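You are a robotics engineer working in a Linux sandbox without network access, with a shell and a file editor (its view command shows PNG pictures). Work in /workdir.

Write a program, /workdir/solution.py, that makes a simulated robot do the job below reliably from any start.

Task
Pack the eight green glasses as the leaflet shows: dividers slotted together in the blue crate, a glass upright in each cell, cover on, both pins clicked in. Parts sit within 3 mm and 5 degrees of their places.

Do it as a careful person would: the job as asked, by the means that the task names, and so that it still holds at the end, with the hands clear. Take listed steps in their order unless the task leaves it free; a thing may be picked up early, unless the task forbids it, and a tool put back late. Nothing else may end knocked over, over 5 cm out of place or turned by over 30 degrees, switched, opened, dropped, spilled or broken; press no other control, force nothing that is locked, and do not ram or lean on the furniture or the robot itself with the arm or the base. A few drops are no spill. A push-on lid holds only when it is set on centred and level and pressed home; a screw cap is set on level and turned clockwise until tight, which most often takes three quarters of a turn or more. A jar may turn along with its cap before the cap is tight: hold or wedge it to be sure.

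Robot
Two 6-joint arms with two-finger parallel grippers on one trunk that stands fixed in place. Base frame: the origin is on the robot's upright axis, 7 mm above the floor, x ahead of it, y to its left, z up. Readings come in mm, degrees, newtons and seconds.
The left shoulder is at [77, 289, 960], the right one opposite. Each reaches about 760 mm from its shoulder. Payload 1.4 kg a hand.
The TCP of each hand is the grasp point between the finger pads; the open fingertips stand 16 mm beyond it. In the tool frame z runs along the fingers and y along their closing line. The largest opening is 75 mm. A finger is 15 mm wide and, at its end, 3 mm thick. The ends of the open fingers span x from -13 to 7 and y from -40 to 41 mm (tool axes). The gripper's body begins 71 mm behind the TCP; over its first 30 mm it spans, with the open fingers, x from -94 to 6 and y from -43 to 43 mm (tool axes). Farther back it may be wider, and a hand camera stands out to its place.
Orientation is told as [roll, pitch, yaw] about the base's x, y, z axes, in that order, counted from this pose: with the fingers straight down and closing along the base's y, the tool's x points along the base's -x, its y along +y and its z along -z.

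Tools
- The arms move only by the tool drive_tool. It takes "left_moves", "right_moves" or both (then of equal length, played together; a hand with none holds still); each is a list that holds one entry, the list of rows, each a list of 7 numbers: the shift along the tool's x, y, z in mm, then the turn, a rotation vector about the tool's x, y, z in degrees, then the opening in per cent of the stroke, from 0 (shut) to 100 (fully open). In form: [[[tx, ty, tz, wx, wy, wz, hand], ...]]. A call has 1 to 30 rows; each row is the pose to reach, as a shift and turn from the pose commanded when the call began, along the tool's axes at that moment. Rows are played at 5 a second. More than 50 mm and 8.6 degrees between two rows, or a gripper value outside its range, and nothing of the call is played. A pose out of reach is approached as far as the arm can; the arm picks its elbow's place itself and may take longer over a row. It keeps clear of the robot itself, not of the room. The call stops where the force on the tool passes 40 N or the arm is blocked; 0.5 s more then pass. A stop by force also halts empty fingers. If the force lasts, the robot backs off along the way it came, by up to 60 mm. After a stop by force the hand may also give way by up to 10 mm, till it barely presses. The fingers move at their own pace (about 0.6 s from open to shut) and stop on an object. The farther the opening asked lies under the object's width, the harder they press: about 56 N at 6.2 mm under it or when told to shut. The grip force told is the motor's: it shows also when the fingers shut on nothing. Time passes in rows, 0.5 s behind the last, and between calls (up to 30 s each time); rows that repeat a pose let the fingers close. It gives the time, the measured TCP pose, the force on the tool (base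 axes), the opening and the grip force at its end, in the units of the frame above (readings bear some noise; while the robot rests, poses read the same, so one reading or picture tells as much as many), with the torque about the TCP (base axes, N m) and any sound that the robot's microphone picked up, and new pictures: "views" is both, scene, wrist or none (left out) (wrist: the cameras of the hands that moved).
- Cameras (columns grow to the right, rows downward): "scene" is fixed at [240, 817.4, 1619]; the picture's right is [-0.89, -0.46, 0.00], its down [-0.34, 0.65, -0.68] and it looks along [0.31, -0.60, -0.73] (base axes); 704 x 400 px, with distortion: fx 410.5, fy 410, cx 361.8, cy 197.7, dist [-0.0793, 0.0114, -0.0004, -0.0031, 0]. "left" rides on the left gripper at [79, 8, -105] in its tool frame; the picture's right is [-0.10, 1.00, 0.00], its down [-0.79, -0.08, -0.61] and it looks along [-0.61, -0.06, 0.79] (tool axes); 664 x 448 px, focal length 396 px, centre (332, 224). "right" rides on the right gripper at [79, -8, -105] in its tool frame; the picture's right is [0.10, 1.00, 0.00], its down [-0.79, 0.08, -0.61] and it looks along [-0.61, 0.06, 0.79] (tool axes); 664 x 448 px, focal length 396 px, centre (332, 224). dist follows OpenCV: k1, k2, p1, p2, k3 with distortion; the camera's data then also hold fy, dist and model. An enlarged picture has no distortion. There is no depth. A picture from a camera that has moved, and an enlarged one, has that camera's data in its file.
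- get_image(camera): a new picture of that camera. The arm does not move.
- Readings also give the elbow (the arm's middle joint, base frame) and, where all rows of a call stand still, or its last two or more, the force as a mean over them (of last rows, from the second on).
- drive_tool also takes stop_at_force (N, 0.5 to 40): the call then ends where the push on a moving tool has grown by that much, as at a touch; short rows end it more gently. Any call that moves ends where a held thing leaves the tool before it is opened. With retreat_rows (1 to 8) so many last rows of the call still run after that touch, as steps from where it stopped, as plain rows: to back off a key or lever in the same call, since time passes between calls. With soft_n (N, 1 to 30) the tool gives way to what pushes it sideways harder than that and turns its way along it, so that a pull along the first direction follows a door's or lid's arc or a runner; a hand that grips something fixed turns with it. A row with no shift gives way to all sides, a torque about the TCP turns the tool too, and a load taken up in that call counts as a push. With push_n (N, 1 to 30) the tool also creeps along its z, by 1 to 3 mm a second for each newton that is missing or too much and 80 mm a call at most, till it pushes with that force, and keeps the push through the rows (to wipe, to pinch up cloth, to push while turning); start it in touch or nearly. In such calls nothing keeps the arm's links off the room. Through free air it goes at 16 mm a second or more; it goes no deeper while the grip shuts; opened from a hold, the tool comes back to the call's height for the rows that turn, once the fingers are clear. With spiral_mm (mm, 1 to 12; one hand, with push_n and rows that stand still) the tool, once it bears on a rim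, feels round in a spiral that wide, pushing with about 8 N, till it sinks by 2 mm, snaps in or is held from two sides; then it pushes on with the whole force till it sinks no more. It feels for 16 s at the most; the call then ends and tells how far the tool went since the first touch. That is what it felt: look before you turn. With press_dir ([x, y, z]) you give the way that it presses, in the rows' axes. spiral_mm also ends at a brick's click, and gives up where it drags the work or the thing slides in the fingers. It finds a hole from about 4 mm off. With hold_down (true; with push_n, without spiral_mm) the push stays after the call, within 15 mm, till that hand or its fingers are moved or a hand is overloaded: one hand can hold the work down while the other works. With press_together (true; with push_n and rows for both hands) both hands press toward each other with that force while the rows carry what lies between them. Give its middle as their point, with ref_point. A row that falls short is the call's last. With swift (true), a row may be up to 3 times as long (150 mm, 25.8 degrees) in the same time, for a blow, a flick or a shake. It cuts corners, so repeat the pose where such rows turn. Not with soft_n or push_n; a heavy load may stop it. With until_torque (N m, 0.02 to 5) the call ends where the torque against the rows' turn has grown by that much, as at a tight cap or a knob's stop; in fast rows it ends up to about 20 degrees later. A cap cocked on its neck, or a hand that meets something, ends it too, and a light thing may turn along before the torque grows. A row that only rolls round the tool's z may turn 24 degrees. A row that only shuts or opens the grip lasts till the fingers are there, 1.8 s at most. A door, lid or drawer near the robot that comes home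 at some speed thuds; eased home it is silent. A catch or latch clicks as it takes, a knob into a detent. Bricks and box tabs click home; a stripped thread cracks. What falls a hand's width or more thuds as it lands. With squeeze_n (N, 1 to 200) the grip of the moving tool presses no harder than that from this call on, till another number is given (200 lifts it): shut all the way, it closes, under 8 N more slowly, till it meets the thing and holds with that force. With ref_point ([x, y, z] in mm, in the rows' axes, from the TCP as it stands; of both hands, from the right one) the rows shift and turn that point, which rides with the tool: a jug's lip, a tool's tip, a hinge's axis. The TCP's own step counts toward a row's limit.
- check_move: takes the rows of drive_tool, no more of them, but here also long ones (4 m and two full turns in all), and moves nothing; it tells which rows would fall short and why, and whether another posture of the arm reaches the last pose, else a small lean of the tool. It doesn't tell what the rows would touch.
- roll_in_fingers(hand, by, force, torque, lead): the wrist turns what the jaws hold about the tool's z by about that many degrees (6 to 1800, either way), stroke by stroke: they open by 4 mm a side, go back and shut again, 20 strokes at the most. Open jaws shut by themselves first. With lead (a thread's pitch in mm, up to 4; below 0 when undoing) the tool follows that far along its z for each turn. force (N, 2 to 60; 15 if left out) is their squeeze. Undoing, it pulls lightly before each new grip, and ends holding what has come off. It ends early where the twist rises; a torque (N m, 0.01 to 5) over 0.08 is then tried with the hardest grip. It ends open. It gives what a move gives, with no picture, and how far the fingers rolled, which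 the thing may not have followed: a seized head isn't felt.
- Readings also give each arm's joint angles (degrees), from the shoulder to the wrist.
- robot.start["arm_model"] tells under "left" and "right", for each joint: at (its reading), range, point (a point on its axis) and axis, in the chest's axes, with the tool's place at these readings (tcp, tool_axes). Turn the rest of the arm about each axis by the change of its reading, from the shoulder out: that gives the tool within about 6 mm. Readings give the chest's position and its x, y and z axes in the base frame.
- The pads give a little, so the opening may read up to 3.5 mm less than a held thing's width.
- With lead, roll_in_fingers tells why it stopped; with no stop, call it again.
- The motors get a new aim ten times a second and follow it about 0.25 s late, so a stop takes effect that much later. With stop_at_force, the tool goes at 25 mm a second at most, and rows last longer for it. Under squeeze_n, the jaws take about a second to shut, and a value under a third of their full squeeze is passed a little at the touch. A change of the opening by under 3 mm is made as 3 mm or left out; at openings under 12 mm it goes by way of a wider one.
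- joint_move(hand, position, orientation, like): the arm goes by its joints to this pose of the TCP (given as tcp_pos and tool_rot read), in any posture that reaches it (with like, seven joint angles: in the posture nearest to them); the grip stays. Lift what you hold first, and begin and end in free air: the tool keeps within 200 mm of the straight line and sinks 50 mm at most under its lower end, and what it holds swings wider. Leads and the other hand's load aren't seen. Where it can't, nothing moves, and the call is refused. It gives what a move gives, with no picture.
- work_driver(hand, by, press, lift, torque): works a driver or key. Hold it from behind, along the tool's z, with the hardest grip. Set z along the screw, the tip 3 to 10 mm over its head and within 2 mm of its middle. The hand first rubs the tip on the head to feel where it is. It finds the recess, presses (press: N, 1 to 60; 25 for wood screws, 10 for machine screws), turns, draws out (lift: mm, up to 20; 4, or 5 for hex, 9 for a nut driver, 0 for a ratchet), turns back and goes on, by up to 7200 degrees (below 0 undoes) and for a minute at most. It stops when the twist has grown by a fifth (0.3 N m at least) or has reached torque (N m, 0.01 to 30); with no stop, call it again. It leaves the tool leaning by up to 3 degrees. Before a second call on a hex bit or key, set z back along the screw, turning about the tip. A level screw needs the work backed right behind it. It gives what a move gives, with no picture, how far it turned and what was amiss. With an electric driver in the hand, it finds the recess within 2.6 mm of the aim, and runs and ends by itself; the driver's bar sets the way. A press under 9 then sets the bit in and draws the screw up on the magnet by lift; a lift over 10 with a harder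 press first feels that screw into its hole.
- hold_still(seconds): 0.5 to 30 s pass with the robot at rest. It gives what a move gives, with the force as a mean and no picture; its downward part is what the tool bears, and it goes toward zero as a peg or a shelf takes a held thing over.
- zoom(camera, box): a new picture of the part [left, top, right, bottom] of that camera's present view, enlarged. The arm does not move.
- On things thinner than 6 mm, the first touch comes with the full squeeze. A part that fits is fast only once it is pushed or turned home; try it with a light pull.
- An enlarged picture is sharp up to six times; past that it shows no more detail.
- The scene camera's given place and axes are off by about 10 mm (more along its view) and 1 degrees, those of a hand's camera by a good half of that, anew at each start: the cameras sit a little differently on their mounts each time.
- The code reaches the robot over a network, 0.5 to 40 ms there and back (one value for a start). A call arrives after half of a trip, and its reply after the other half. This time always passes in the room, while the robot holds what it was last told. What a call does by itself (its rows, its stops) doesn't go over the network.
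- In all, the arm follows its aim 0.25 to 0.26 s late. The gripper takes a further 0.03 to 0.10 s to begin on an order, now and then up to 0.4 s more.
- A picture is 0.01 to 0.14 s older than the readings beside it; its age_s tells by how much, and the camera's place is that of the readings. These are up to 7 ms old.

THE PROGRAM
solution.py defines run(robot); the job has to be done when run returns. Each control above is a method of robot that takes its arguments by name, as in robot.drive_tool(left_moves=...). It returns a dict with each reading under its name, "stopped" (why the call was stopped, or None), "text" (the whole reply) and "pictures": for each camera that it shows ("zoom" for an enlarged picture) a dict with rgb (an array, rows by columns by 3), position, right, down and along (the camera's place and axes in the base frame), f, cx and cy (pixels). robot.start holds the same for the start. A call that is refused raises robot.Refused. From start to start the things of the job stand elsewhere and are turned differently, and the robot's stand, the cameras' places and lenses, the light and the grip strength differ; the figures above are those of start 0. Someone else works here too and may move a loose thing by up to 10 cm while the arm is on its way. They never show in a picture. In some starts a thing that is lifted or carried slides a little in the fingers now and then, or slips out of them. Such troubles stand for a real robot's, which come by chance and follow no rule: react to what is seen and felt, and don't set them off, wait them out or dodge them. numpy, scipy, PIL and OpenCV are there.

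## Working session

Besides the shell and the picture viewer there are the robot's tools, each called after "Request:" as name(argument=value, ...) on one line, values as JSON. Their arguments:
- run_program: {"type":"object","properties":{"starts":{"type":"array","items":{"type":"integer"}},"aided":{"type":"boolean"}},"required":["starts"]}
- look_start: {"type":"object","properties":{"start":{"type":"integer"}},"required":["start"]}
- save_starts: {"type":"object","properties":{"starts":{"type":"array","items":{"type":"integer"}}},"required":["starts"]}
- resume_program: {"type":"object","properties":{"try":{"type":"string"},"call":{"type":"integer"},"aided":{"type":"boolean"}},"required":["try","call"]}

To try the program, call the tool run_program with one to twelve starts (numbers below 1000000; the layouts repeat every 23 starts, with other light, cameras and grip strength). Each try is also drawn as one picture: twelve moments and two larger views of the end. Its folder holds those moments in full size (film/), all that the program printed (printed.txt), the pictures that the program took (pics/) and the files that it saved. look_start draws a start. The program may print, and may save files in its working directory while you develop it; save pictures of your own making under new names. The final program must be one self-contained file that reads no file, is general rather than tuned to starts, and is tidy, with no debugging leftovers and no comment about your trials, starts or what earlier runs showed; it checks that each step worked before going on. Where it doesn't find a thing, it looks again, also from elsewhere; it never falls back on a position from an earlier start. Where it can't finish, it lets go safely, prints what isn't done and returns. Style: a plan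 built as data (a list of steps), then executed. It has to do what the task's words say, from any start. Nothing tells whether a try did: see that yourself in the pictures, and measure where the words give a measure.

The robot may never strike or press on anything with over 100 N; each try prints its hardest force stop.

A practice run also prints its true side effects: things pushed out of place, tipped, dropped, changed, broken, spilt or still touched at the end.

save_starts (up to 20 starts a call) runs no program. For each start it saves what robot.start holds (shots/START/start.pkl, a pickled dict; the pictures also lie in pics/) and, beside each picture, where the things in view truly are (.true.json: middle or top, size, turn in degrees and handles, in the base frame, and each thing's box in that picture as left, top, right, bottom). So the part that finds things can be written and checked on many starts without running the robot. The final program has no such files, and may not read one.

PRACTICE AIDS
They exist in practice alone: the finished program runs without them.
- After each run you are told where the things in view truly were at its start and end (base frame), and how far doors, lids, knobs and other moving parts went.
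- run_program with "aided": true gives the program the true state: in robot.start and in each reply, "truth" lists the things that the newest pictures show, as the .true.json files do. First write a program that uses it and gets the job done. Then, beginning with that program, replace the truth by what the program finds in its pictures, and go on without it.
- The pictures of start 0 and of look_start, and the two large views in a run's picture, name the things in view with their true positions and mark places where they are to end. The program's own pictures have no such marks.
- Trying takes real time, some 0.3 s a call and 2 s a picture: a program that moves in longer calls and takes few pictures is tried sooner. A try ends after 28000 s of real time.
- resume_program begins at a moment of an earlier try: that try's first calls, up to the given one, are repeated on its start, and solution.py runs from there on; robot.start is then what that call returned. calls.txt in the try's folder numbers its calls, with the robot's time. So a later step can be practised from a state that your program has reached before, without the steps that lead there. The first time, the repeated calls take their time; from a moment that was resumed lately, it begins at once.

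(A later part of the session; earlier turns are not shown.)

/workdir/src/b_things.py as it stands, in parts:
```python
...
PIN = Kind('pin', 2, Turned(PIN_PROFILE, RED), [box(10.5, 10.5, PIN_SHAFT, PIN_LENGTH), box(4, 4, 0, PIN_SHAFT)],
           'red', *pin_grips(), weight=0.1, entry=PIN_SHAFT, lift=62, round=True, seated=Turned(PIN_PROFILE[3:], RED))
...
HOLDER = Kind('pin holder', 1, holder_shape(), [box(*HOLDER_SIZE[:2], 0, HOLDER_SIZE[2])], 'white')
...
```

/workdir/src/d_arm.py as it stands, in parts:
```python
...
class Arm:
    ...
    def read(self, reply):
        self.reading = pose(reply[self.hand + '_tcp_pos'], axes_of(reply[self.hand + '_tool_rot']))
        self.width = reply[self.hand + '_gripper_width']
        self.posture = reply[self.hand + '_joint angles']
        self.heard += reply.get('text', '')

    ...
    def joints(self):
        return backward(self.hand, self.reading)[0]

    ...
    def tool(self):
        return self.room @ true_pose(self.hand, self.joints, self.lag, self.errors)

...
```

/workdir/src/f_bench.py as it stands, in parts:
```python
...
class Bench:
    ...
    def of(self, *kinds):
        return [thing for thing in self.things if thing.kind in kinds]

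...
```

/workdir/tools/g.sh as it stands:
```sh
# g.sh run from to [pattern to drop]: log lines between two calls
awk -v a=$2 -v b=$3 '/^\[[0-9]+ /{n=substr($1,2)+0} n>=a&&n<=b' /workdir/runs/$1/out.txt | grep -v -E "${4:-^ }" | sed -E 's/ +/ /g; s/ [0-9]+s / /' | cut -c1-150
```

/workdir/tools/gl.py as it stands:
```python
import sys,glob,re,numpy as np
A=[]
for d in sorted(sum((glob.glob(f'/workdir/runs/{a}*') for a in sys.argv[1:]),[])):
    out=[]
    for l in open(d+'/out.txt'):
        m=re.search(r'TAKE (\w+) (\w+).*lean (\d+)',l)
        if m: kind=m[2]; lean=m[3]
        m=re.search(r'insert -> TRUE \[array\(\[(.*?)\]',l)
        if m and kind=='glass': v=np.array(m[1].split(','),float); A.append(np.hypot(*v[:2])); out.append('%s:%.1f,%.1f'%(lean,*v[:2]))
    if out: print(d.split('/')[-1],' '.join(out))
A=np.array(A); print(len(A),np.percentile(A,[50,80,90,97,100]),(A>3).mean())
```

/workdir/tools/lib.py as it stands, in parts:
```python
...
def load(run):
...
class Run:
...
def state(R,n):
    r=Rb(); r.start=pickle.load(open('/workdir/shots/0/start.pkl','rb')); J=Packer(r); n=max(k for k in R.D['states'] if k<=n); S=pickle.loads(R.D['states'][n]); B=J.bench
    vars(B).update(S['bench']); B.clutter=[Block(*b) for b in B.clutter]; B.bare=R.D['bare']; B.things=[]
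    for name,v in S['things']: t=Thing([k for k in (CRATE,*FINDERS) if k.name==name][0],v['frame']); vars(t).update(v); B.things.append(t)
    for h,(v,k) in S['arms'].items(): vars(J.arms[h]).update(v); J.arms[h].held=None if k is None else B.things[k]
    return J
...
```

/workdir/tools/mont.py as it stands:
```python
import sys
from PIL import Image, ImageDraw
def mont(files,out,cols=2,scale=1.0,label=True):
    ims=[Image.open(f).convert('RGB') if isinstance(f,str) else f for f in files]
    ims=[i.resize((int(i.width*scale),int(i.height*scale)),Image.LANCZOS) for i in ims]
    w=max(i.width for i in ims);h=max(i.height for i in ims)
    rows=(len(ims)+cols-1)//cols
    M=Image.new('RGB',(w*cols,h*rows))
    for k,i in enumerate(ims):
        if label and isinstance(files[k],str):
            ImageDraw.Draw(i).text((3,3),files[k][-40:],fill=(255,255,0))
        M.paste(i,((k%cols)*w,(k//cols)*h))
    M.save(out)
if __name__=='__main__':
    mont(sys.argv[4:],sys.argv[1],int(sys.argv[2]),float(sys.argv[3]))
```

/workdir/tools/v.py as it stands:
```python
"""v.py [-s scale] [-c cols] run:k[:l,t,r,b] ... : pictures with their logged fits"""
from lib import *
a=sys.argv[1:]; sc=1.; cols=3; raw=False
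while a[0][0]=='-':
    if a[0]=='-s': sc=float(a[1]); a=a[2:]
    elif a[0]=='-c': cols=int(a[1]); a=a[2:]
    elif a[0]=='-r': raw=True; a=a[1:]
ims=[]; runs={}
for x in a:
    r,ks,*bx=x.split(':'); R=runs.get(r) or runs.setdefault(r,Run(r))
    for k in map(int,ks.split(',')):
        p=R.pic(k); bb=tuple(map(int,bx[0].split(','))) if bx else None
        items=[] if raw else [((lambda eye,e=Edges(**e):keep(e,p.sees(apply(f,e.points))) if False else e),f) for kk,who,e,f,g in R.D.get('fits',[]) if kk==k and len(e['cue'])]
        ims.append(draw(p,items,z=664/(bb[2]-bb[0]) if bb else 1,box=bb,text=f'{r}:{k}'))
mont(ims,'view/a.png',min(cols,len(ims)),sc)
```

Request:
run_program(starts=[1,6,15], aided=true)

```text
start 1: the program ran to its end; ended at 1809 s after 1333 calls; force stops 1, the hardest at 50 N; side effects: none; picture: runs/024_start1/film.png
truly, at the start (base frame, mm): blue glass crate middle [477.0, -85.0, 755.0], turned 0.0 degrees; long divider middle [543.0, 263.0, 760.0], turned -7.0 degrees; short divider middle [622.0, 296.0, 760.0], turned -7.0 degrees; short divider middle [473.0, 313.0, 760.0], turned -7.0 degrees; short divider middle [553.0, 346.0, 760.0], turned -7.0 degrees; green dessert glass middle [560.0, -362.0, 773.0], turned -97.0 degrees; green dessert glass middle [584.0, -269.0, 765.0], turned 145.0 degrees; green dessert glass middle [536.0, -539.0, 773.0], turned 131.0 degrees; green dessert glass middle [461.0, -257.0, 765.0], turned 115.0 degrees; green dessert glass middle [482.0, -379.0, 773.0], turned -119.0 degrees; green dessert glass middle [451.0, -517.0, 773.0], turned -2.0 degrees; green dessert glass middle [401.0, -343.0, 773.0], turned -97.0 degrees; green dessert glass middle [392.0,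 -423.0, 773.0], turned -97.0 degrees; clear crate cover middle [517.0, 118.0, 773.0], turned 5.0 degrees; red locking pin middle [316.0, -344.0, 744.0], turned 169.0 degrees; red locking pin middle [276.0, -366.0, 742.0], turned 137.0 degrees
truly, at the end (base frame, mm): blue glass crate middle [421.0, -139.0, 755.0], turned 47.0 degrees; long divider middle [421.0, -139.0, 756.0], turned 47.0 degrees; short divider middle [464.0, -92.0, 756.0], turned -43.0 degrees; green dessert glass middle [463.0, -136.0, 769.0], turned -84.0 degrees; green dessert glass middle [463.0, -49.0, 769.0], turned 139.0 degrees; green dessert glass middle [508.0, -89.0, 769.0], turned 154.0 degrees; green dessert glass middle [378.0, -230.0, 769.0], turned 37.0 degrees; green dessert glass middle [333.0, -191.0, 769.0], turned -105.0 degrees; green dessert glass middle [419.0, -94.0, 769.0], turned 23.0 degrees; green dessert glass middle [420.0, -183.0, 769.0], turned -94.0 degrees; green dessert glass middle [378.0, -144.0, 769.0], turned 11.0 degrees; clear crate cover middle [421.0, -139.0, 801.0], turned 47.0 degrees; red locking pin middle [318.0, -251.0, 778.0], turned -124.0 degrees; red locking pin middle [525.0, -27.0, 777.0], turned -71.0 degrees; glass board middle [457.0, -430.0, 745.0], turned -97.0 degrees

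start 6: the program ran to its end; ended at 1099 s after 884 calls; force stops 0; side effects: none; picture: runs/024_start6/film.png
truly, at the start (base frame, mm): blue glass crate middle [488.0, 59.0, 754.0], turned 176.0 degrees; long divider middle [562.0, 354.0, 759.0], turned -9.0 degrees; short divider middle [643.0, 384.0, 759.0], turned -9.0 degrees; short divider middle [494.0, 407.0, 759.0], turned -9.0 degrees; short divider middle [575.0, 437.0, 759.0], turned -9.0 degrees; green dessert glass middle [513.0, -258.0, 772.0], turned -103.0 degrees; green dessert glass middle [495.0, -336.0, 772.0], turned -103.0 degrees; green dessert glass middle [529.0, -424.0, 770.0], turned -90.0 degrees; green dessert glass middle [459.0, -181.0, 768.0], turned 174.0 degrees; green dessert glass middle [417.0, -319.0, 772.0], turned -103.0 degrees; green dessert glass middle [407.0, -409.0, 772.0], turned -80.0 degrees; green dessert glass middle [374.0, -203.0, 772.0], turned -100.0 degrees; green dessert glass middle [271.0, -225.0, 770.0], turned -52.0 degrees; clear crate cover middle [547.0, 259.0, 772.0], turned -9.0 degrees; red locking pin middle [277.0, -336.0, 749.0], turned -107.0 degrees; red locking pin middle [343.0, -284.0, 749.0], turned -40.0 degrees
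truly, at the end (base frame, mm): blue glass crate middle [363.0, 10.0, 754.0], turned 83.0 degrees; long divider middle [564.0, 355.0, 766.0], turned -9.0 degrees; short divider middle [643.0, 384.0, 759.0], turned -9.0 degrees; short divider middle [494.0, 407.0, 759.0], turned -9.0 degrees; short divider middle [575.0, 437.0, 759.0], turned -9.0 degrees; green dessert glass middle [513.0, -258.0, 772.0], turned -103.0 degrees; green dessert glass middle [495.0, -336.0, 772.0], turned -103.0 degrees; green dessert glass middle [529.0, -424.0, 770.0], turned -90.0 degrees; green dessert glass middle [459.0, -181.0, 768.0], turned 174.0 degrees; green dessert glass middle [417.0, -319.0, 772.0], turned -103.0 degrees; green dessert glass middle [407.0, -409.0, 772.0], turned -80.0 degrees; green dessert glass middle [374.0, -203.0, 772.0], turned -100.0 degrees; green dessert glass middle [271.0, -225.0, 770.0], turned -52.0 degrees; clear crate cover middle [547.0, 259.0, 772.0], turned -9.0 degrees; red locking pin middle [277.0, -336.0, 749.0], turned -107.0 degrees; red locking pin middle [343.0, -284.0, 749.0], turned -40.0 degrees

start 15: the program ran to its end; ended at 1417 s after 984 calls; force stops 0; side effects: none; picture: runs/024_start15/film.png
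truly, at the start (base frame, mm): blue glass crate middle [538.0, -241.0, 762.0], turned 144.0 degrees; long divider middle [614.0, 148.0, 767.0], turned -13.0 degrees; short divider middle [696.0, 172.0, 767.0], turned -13.0 degrees; short divider middle [550.0, 206.0, 767.0], turned -13.0 degrees; short divider middle [633.0, 230.0, 767.0], turned -13.0 degrees; green dessert glass middle [586.0, -461.0, 780.0], turned -103.0 degrees; green dessert glass middle [568.0, -539.0, 780.0], turned -103.0 degrees; green dessert glass middle [409.0, -368.0, 778.0], turned -98.0 degrees; green dessert glass middle [515.0, -431.0, 780.0], turned -157.0 degrees; green dessert glass middle [490.0, -520.0, 780.0], turned -103.0 degrees; green dessert glass middle [472.0, -598.0, 780.0], turned -103.0 degrees; green dessert glass middle [316.0, -545.0, 777.0], turned -78.0 degrees; green dessert glass middle [412.0, -502.0, 780.0], turned -103.0 degrees; clear crate cover middle [592.0, 54.0, 780.0], turned -13.0 degrees; red locking pin middle [560.0, -598.0, 757.0], turned -12.0 degrees; red locking pin middle [310.0, -481.0, 749.0], turned 16.0 degrees
truly, at the end (base frame, mm): blue glass crate middle [471.0, -197.0, 762.0], turned 108.0 degrees; long divider middle [471.0, -196.0, 763.0], turned -72.0 degrees; short divider middle [491.0, -258.0, 763.0], turned -162.0 degrees; short divider middle [451.0, -136.0, 763.0], turned -162.0 degrees; short divider middle [471.0, -197.0, 763.0], turned -162.0 degrees; green dessert glass middle [528.0, -278.0, 776.0], turned -107.0 degrees; green dessert glass middle [509.0, -218.0, 776.0], turned -74.0 degrees; green dessert glass middle [489.0, -155.0, 776.0], turned -83.0 degrees; green dessert glass middle [471.0, -295.0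, 776.0], turned -157.0 degrees; green dessert glass middle [452.0, -237.0, 776.0], turned -101.0 degrees; green dessert glass middle [469.0, -95.0, 776.0], turned -12.0 degrees; green dessert glass middle [431.0, -174.0, 776.0], turned -74.0 degrees; green dessert glass middle [412.0, -115.0, 776.0], turned -12.0 degrees; clear crate cover middle [471.0, -197.0, 808.0], turned -72.0 degrees; red locking pin middle [518.0, -341.0, 785.0], turned -90.0 degrees; red locking pin middle [424.0, -52.0, 785.0], turned 140.0 degrees
```

```bash
cd /workdir && python3 tools/s.py 024; python3 tools/gl.py 024;  bash tools/g.sh 024_start6 100 175 'XXX' | head -60
```

```text
1:  loc Rcr0 <c84p36 the crate is not where it was> loc Rcr0> loc Llo15.... loc loc Rcr0> loc Lsh20. Lsh25. Lsh20. loc Rgl0. Rgl5. Rgl0. Rgl15. Rgl10. Rgl15. Rgl10. Rgl20. Rgl20. Rgl15. loc Rco40. loc Rpi37 <c675p171 the hand does not get down to the pin> Rpi36 <c684p173 the hand does not get down to the pin> Rpi37 Rpi37. push!!*! Rpi2> Lpi37. push!!!!!* <c813p198 stops so far: 1, the hardest at 50 N> <c813p198 the right arm was stopped: stopped in row 3 (right hand): the force on the tool > <c814p198 stops so far: 1, the hardest at 50 N> push <c820p200 the crate is not where it was> push!!!!!! push!!!!!! push!!!!!! push!!!!!! push!!!!!! push!!!!!! push!!!!!! push!!!!!! push!!!!!! push!!!!!! push!!!!!! push!!!!!! push!!!!!! push!!!!!! push!!!!!! push!!!!!! push!!!!!! push!!!!!! push!!!!!! push!!!!!! push!!!!!! push!!!!!! push push!!!!!! push!!!!!! push!!!!!! push!!!!!! <c1333p254 Not done: click both pins in; take the hands away> [1809s p254 cpu 66] {'the crate is not where it was': 3, 'the hand does not get down to the pin': 3, 'stops so far: , the hardest at  N': 465}
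6:  loc Lcr0> loc Llo10................ <c307p75 the long divider does not go into its seat>> <c880p340 Not done: slot the long divider into the crate; slot the short dividers onto it;> [1099s p341 cpu 86] 
15:  loc Rcr10> loc loc Rcr10> loc Llo40 <c136p50 the long divider is not where it was> Llo40.. loc loc Rcr0> loc Lsh35. Lsh35. Lsh40. loc loc Rcr0> loc Rgl5. Rgl12. Rgl10. Rgl20. Rgl0. Rgl4 <c540p151 the glass is not where it was> Rgl5. Rgl15. Rgl25. Rgl25. Rgl5. loc Rgl0. loc Rgl10. loc Lco45... loc Rpi43. push!!!*! Rpi12> Rpi43. push!!*! loc [1416s p249 cpu 127] 
024_start1 0:-1.2,-2.1 5:-0.7,0.6 0:0.2,-1.1 15:-1.6,-0.8 10:-0.6,2.3 15:-0.8,3.2 10:-0.9,1.5 20:-1.7,-0.2 20:-1.9,1.7 15:0.2,0.9
024_start15 5:0.7,-1.1 12:-0.3,-1.6 10:-1.8,-0.6 20:-1.4,-2.0 0:1.1,-0.7 5:-1.4,-0.2 15:1.5,-0.4 25:-0.4,-1.1 25:-1.8,-5.1 5:0.7,-0.7 0:-1.3,-1.2 10:-0.7,-0.7
22 [1.66980317 2.41033643 2.53868989 4.07912619 5.40832691] 0.09090909090909091
[102 p45] CRATE_MOVE call 102 cpu 16 [('long ', 1), ('short', 3), ('cover', 1), ('glass', 8), ('pin', 2), ('pin h', 1)]
[102 p45] crate_move -> (0, array([118. , 55.5, 0. , 0. , 0. , 87.8]))
[103 p45] LOCATE_CRATE left
[105 p46] fit see_crate 0.88 340 [-1.4 0.6 -0.1 0.1 0.2 -0.1]
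[105 p46] locate_crate -> [494.8 58.9 732.7] 176.17797718817036
[105 p46] TAKE left crate [494.7 59. 755.7] tilt 0 lean 0 cost 25.1 grip 2
[107 p47] fit see_crate 0.87 186 [ 0.4 0.5 -0.3 -0. -0.1 -0.1]
[111 p48] fit see_crate 0.77 61 [ 0.1 0.1 -0.7 0. -0.1 0. ]
[116 p49] fit see_held 0.63 34 [ 0. -0.8 2.9 -2.1 0.2 0.3]
[116 p49] see_held -> width 8.1 true-est [ -0.7 0.5 -16.8] yaw -0.2 tilt 3/1.7
[116 p49] take -> width 8.1 lag [-0.1 -2. -0.4 -0.3 1. 0.1]
[116 p49] SET_DOWN [372. 12. 732.8]
[118 p50] fit see_held 0.69 44 [-0.2 0. 1.6 -2.1 3.3 -0.7]
[118 p50] see_held -> width 8.1 true-est [119.1 55.2 -19.5] yaw 0.8 tilt 4/3.1
[126 p50] LOCATE_CRATE left
[128 p51] fit see_crate 0.90 343 [-1.3 1.3 0.5 0.9 0.4 -1. ]
[128 p51] locate_crate -> [369.5 12.7 733. ] -96.93702487103432
[128 p51] CRATE_MOVE call 128 cpu 31 [('long ', 1), ('short', 3), ('cover', 1), ('glass', 8), ('pin', 2), ('pin h', 1)]
[128 p51] crate_move -> None
[128 p51] CARRY long divider 1 call 128 cpu 32
[130 p52] TAKE left long divider [566.2 356.8 762.4] tilt 0 lean 10 cost 0.9 grip 23
[132 p53] fit see_thing 0.82 145 [-2. 1. -0.1 -0.2 0.1 -0.3]
[136 p54] fit see_thing 0.78 157 [ 0.5 -0.3 -0.5 -0. 0. 0.1]
[139 p55] fit see_held 0.79 44 [ 0.5 0.6 0.8 -0.8 0.1 -0.2]
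[139 p55] see_held -> width 1.8 true-est [ 2.2 -1.6 -13.9] yaw -0.5 tilt 8/0.7
[139 p55] take -> width 1.8 lag [ 0.1 -0.8 -0.1 0.2 0. 0.2]
[141 p56] fit see_held 0.84 47 [ 0.5 0.6 0.9 -0.8 0.1 -0.2]
[141 p56] see_held -> width 1.8 true-est [ -1. 0.1 -13.5] yaw -0.5 tilt 8/0.2
[141 p56] fit see_crate 0.86 144 [ 1.2 -0.9 -0.1 0.1 -0.1 -0.1]
[145 p57] fit see_held 0.82 46 [ 0.5 0.6 0.9 -0.8 0.1 -0.3]
[145 p57] see_held -> width 1.8 true-est [ -2. -1.4 -12.5] yaw -0.2 tilt 8/0.3
[145 p57] fit see_crate 0.90 145 [ 0.3 -0.2 -0.2 0. 0. -0. ]
[154 p57] offer -> False (0, 0, 0) 34.2
[157 p58] fit see_held 0.75 41 [-0.1 0.6 0.6 0.3 -0.1 -0.4]
[157 p58] see_held -> width 1.8 true-est [ -2.8 -1.4 -14. ] yaw -0.2 tilt 10/1.3
[157 p58] fit see_crate 0.93 148 [ 0.1 0.1 -0.1 0. 0. -0. ]
[166 p58] offer -> False (0, 0, 0) 34.1
[169 p59] fit see_held 0.73 40 [-0.2 0.6 0.5 -0.2 0.2 -0.4]
[169 p59] see_held -> width 1.8 true-est [ -1.6 -2. -14. ] yaw -0.2 tilt 10/0.7
[169 p59] fit see_crate 0.92 147 [-0.5 0.9 -0.1 -0.1 -0. 0.2]
[174 p59] offer -> False (2.5, 0, 0) 34.4
```

```bash
cd /workdir && python3 tools/v.py -c 4 -s 0.6 runs/023_start6:55:200,0,470,380 6:55,57:200,0,470,380 6:54:200,0,470,380; python3 - <<'E'
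import pickle
D=pickle.load(open('/workdir/runs/024_start6/dev.pkl','rb'))
for k in (54,55,56,57,58,70,74,75,76,77):
    print(k,[(t['centre'],t['tilt'],t['foot_top_z']) for t in D['pics'][k]['truth'] if 'long' in t['name']],D['pics'][k]['tool'][:3,3].round(), D['pics'][k]['width'])
E
bash tools/g.sh 024_start6 305 345 'XXX' | head -30; bash tools/g.sh 023_start6 128 145 'XXX'
```

```text
54 [([562.0, 354.0, 759.0], 0, [739.0, 779.0])] [539. 361. 783.] 16.9
55 [([560.0, 354.0, 804.0], 8, [765.0, 842.0])] [539. 359. 842.] 1.8
56 [([366.0, 13.0, 807.0], 8, [771.0, 844.0])] [374.  40. 845.] 1.8
57 [([363.0, 15.0, 793.0], 8, [755.0, 830.0])] [372.  41. 830.] 1.8
58 [([362.0, 16.0, 789.0], 10, [749.0, 830.0])] [371.  41. 827.] 1.8
70 [([364.0, 12.0, 789.0], 9, [749.0, 829.0])] [373.  40. 827.] 1.8
74 [([364.0, 13.0, 790.0], 10, [749.0, 831.0])] [372.  39. 827.] 1.8
75 [([364.0, 11.0, 790.0], 9, [750.0, 829.0])] [373.  38. 827.] 1.8
76 [([562.0, 354.0, 811.0], 10, [770.0, 852.0])] [541. 359. 849.] 1.8
77 [([564.0, 355.0, 766.0], 3, [739.0, 793.0])] [538. 228. 956.] 74.8
[307 p75] offer -> False (-8, 0, 0) 35.1
the long divider does not go into its seat
[309 p75] SET_DOWN [567.6 356.5 741.8]
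[311 p76] fit see_held 0.62 34 [-0.7 0.5 -0. -0.5 0.8 -0.4]
[311 p76] see_held -> width 1.8 true-est [ 1.6 -2. -15.7] yaw -0.9 tilt 10/0.4
[319 p76] CRATE_MOVE call 319 cpu 36 [('long ', 1), ('short', 3), ('cover', 1), ('glass', 8), ('pin', 2), ('pin h', 1)]
[319 p76] crate_move -> None
[319 p76] CARRY long divider 1 call 319 cpu 37
[336 p84] CRATE_MOVE call 336 cpu 38 [('long ', 1), ('short', 3), ('cover', 1), ('glass', 8), ('pin', 2), ('pin h', 1)]
[336 p84] crate_move -> None
[336 p84] CARRY long divider 1 call 336 cpu 38
[135 p50] offer -> True (0, 0, 0) 0.9
[141 p51] fit in_seat 1.00 66 [ 0. -0.1 0.1 -0. -0. 0.1]
[141 p51] insert -> TRUE [array([ 1.1, -0.9, 0. , 0. ]), array([-407., 82., 4., 0.])]
[141 p51] CRATE_MOVE call 141 cpu 16 [('long ', 1), ('short', 3), ('cover', 1), ('glass', 8), ('pin', 2), ('pin h', 1)]
[141 p51] crate_move -> None
[141 p51] CARRY short divider 3 call 141 cpu 17
[143 p52] TAKE left short divider [500.4 408.4 762.5] tilt 0 lean 10 cost 0.9 grip 23
[145 p53] fit see_thing 0.78 88 [-1.4 -0. -0.9 0.1 0.1 0.1]
```

View /workdir/view/a.png

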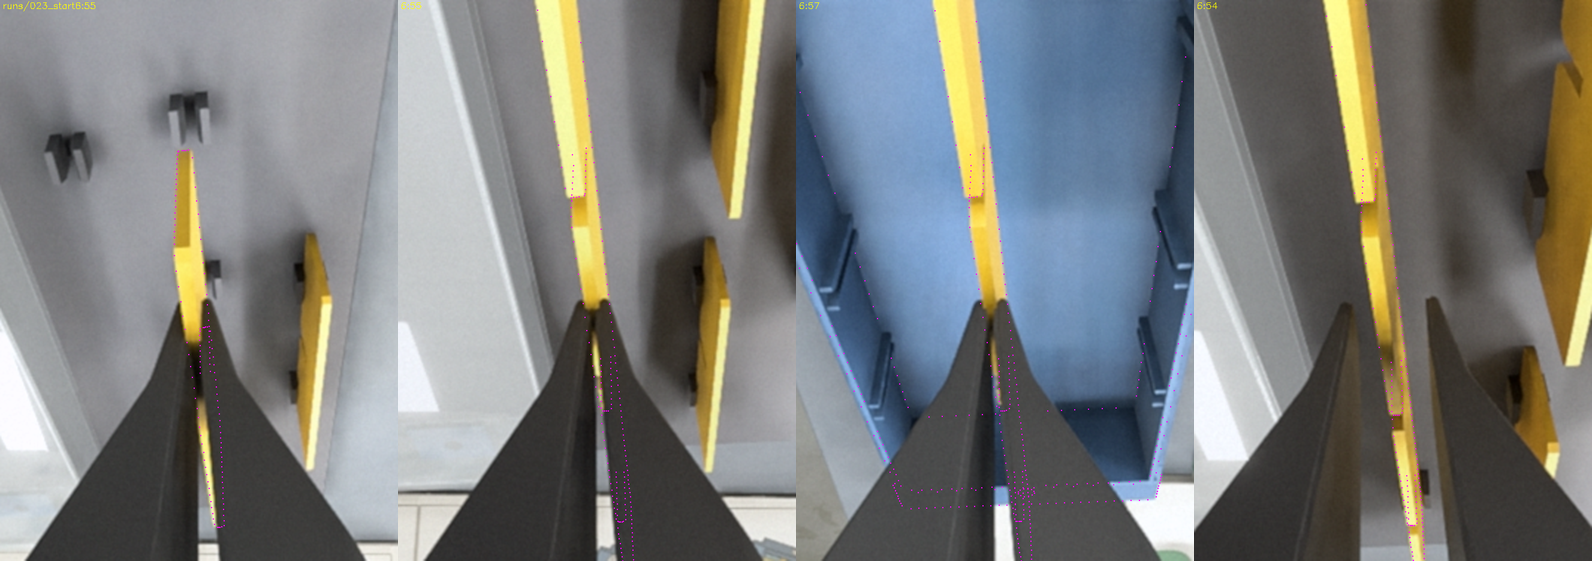

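```bash
cd /workdir && bash tools/g.sh 024_start1 668 700 'XXX' | head -20; cat > tools/q.py <<'E'
from lib import *
R=Run('1'); J=state(R,672); a=J.arms['right']; B=J.bench
print(B.table,[(t.frame[:3,3],t.frame[:3,2]) for t in B.of(PIN,HOLDER)])
for n in list(range(673,678))+list(range(690,697)):
    name,kw,r=R.D['calls'][n-1]
    if name=='drive_tool': a.read(r); print(n,len(kw['right_moves'][0]),np.array(kw['right_moves'][0][-1]).round(0),a.tool[:3,3].round(1),a.tool[:3,2].round(2),a.joints.round(0),r['right_ft_force'],a.width)
E
python3 tools/q.py; python3 tools/v.py -c 3 -s 0.7 1:170,171,176
```

```text
[669 p168] fit see_crate 0.90 282 [ 0.5 -1.1 -1.1 -0.1 0.2 -0.1]
[669 p168] fit seat_seen 0.99 262 [ 0. 0. 0. 0.1 -0.1 0. ]
[669 p168] fit seat_seen 1.00 47 [-0.8 -0.7 -0.3 0. 0. 0. ]
[669 p168] insert -> TRUE [array([0.7, 0.7, 0. , 0. ])]
[669 p168] LOCATE_CRATE right
[671 p169] fit see_crate 0.89 256 [-0. -0.7 0.1 -0.1 -0. 0. ]
[671 p169] locate_crate -> [ 424.2 -145.7 731.4] 48.2286547326632
[671 p169] CARRY pin 2 call 671 cpu 53
[673 p170] TAKE right pin [ 315.4 -352.6 739.8] tilt 67 lean 37 cost 3.3 grip 1
[675 p171] fit see_thing 0.96 108 [-0.3 -1.3 0. 0. 1.6 -0. ]
the hand does not get down to the pin
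[680 p171] CARRY pin 2 call 680 cpu 54
[682 p172] TAKE right pin [ 315.9 -351.5 740.5] tilt 66 lean 36 cost 3.3 grip 1
[684 p173] fit see_thing 0.96 108 [-0.2 -0.4 -0.6 -0.2 0.7 0. ]
the hand does not get down to the pin
[689 p173] CARRY pin 2 call 689 cpu 54
[691 p174] TAKE right pin [ 315.7 -351.5 739.9] tilt 67 lean 37 cost 3.3 grip 1
[693 p175] fit see_thing 0.94 105 [ 0.1 -1. -0.3 0.1 1.3 -0. ]
the hand does not get down to the pin
[698 p175] CARRY pin 2 call 698 cpu 55
731.7820697231409 [(array([ 261.56, -392.54,  738.37]), array([0.58, 0.81, 0.07])), (array([ 295.56, -356.48,  732.  ]), array([0.9 , 0.16, 0.4 ])), (array([ 373.23, -511.01,  739.86]), array([-0.,  0.,  1.]))]
674 12 [ 22. -30.  67. -30.  16.  52. 100.] [ 327.6 -382.3  808.4] [-0.59 -0.11 -0.8 ] [ -9.  54.  83.  78.   9. -10.] [-0.5, -1.0, 0.0] 74.6
676 4 [-9. 34. 10. -0. -1. -0. 45.] [ 329.  -351.5  791.5] [-0.58 -0.1  -0.81] [-5. 55. 85. 74.  6. -6.] [-1.9, -0.8, 2.2] 34.7
677 4 [-7.  2. 13. -0.  0. -0. 45.] [ 327.  -349.5  778.4] [-0.58 -0.11 -0.81] [-4. 57. 86. 72.  6. -6.] [-0.5, -0.4, -0.2] 34.7
690 6 [ -9.  -3. -15.  -8. -11.  14. 100.] [ 339.8 -354.3  808.7] [-0.42  0.   -0.91] [-9. 46. 91. 68.  1.  3.] [2.5, 0.4, -0.8] 75.0
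692 6 [  7. -29.  11.   7.  12. -14. 100.] [ 327.6 -380.4  806.5] [-0.58 -0.1  -0.81] [-9. 54. 84. 76.  8. -9.] [-1.3, 1.0, 0.5] 75.0
694 4 [-9. 34. 10. -0. -1. -0. 44.] [ 327.8 -350.7  792.5] [-0.57 -0.1  -0.81] [-5. 54. 86. 74.  6. -6.] [0.2, -0.1, 1.3] 33.2
695 4 [-7.  2. 13. -0.  0. -0. 44.] [ 325.  -348.6  778.2] [-0.58 -0.1  -0.81] [-4. 56. 87. 71.  6. -6.] [-1.0, 0.4, 1.4] 33.2
696 5 [-17.  -1.  21.  -0.  -0.  -0.  44.] [ 329.  -352.   757.1] [-0.58 -0.11 -0.81] [-4. 60. 85. 70.  7. -6.] [-1.5, 1.0, 3.4] 33.0
```

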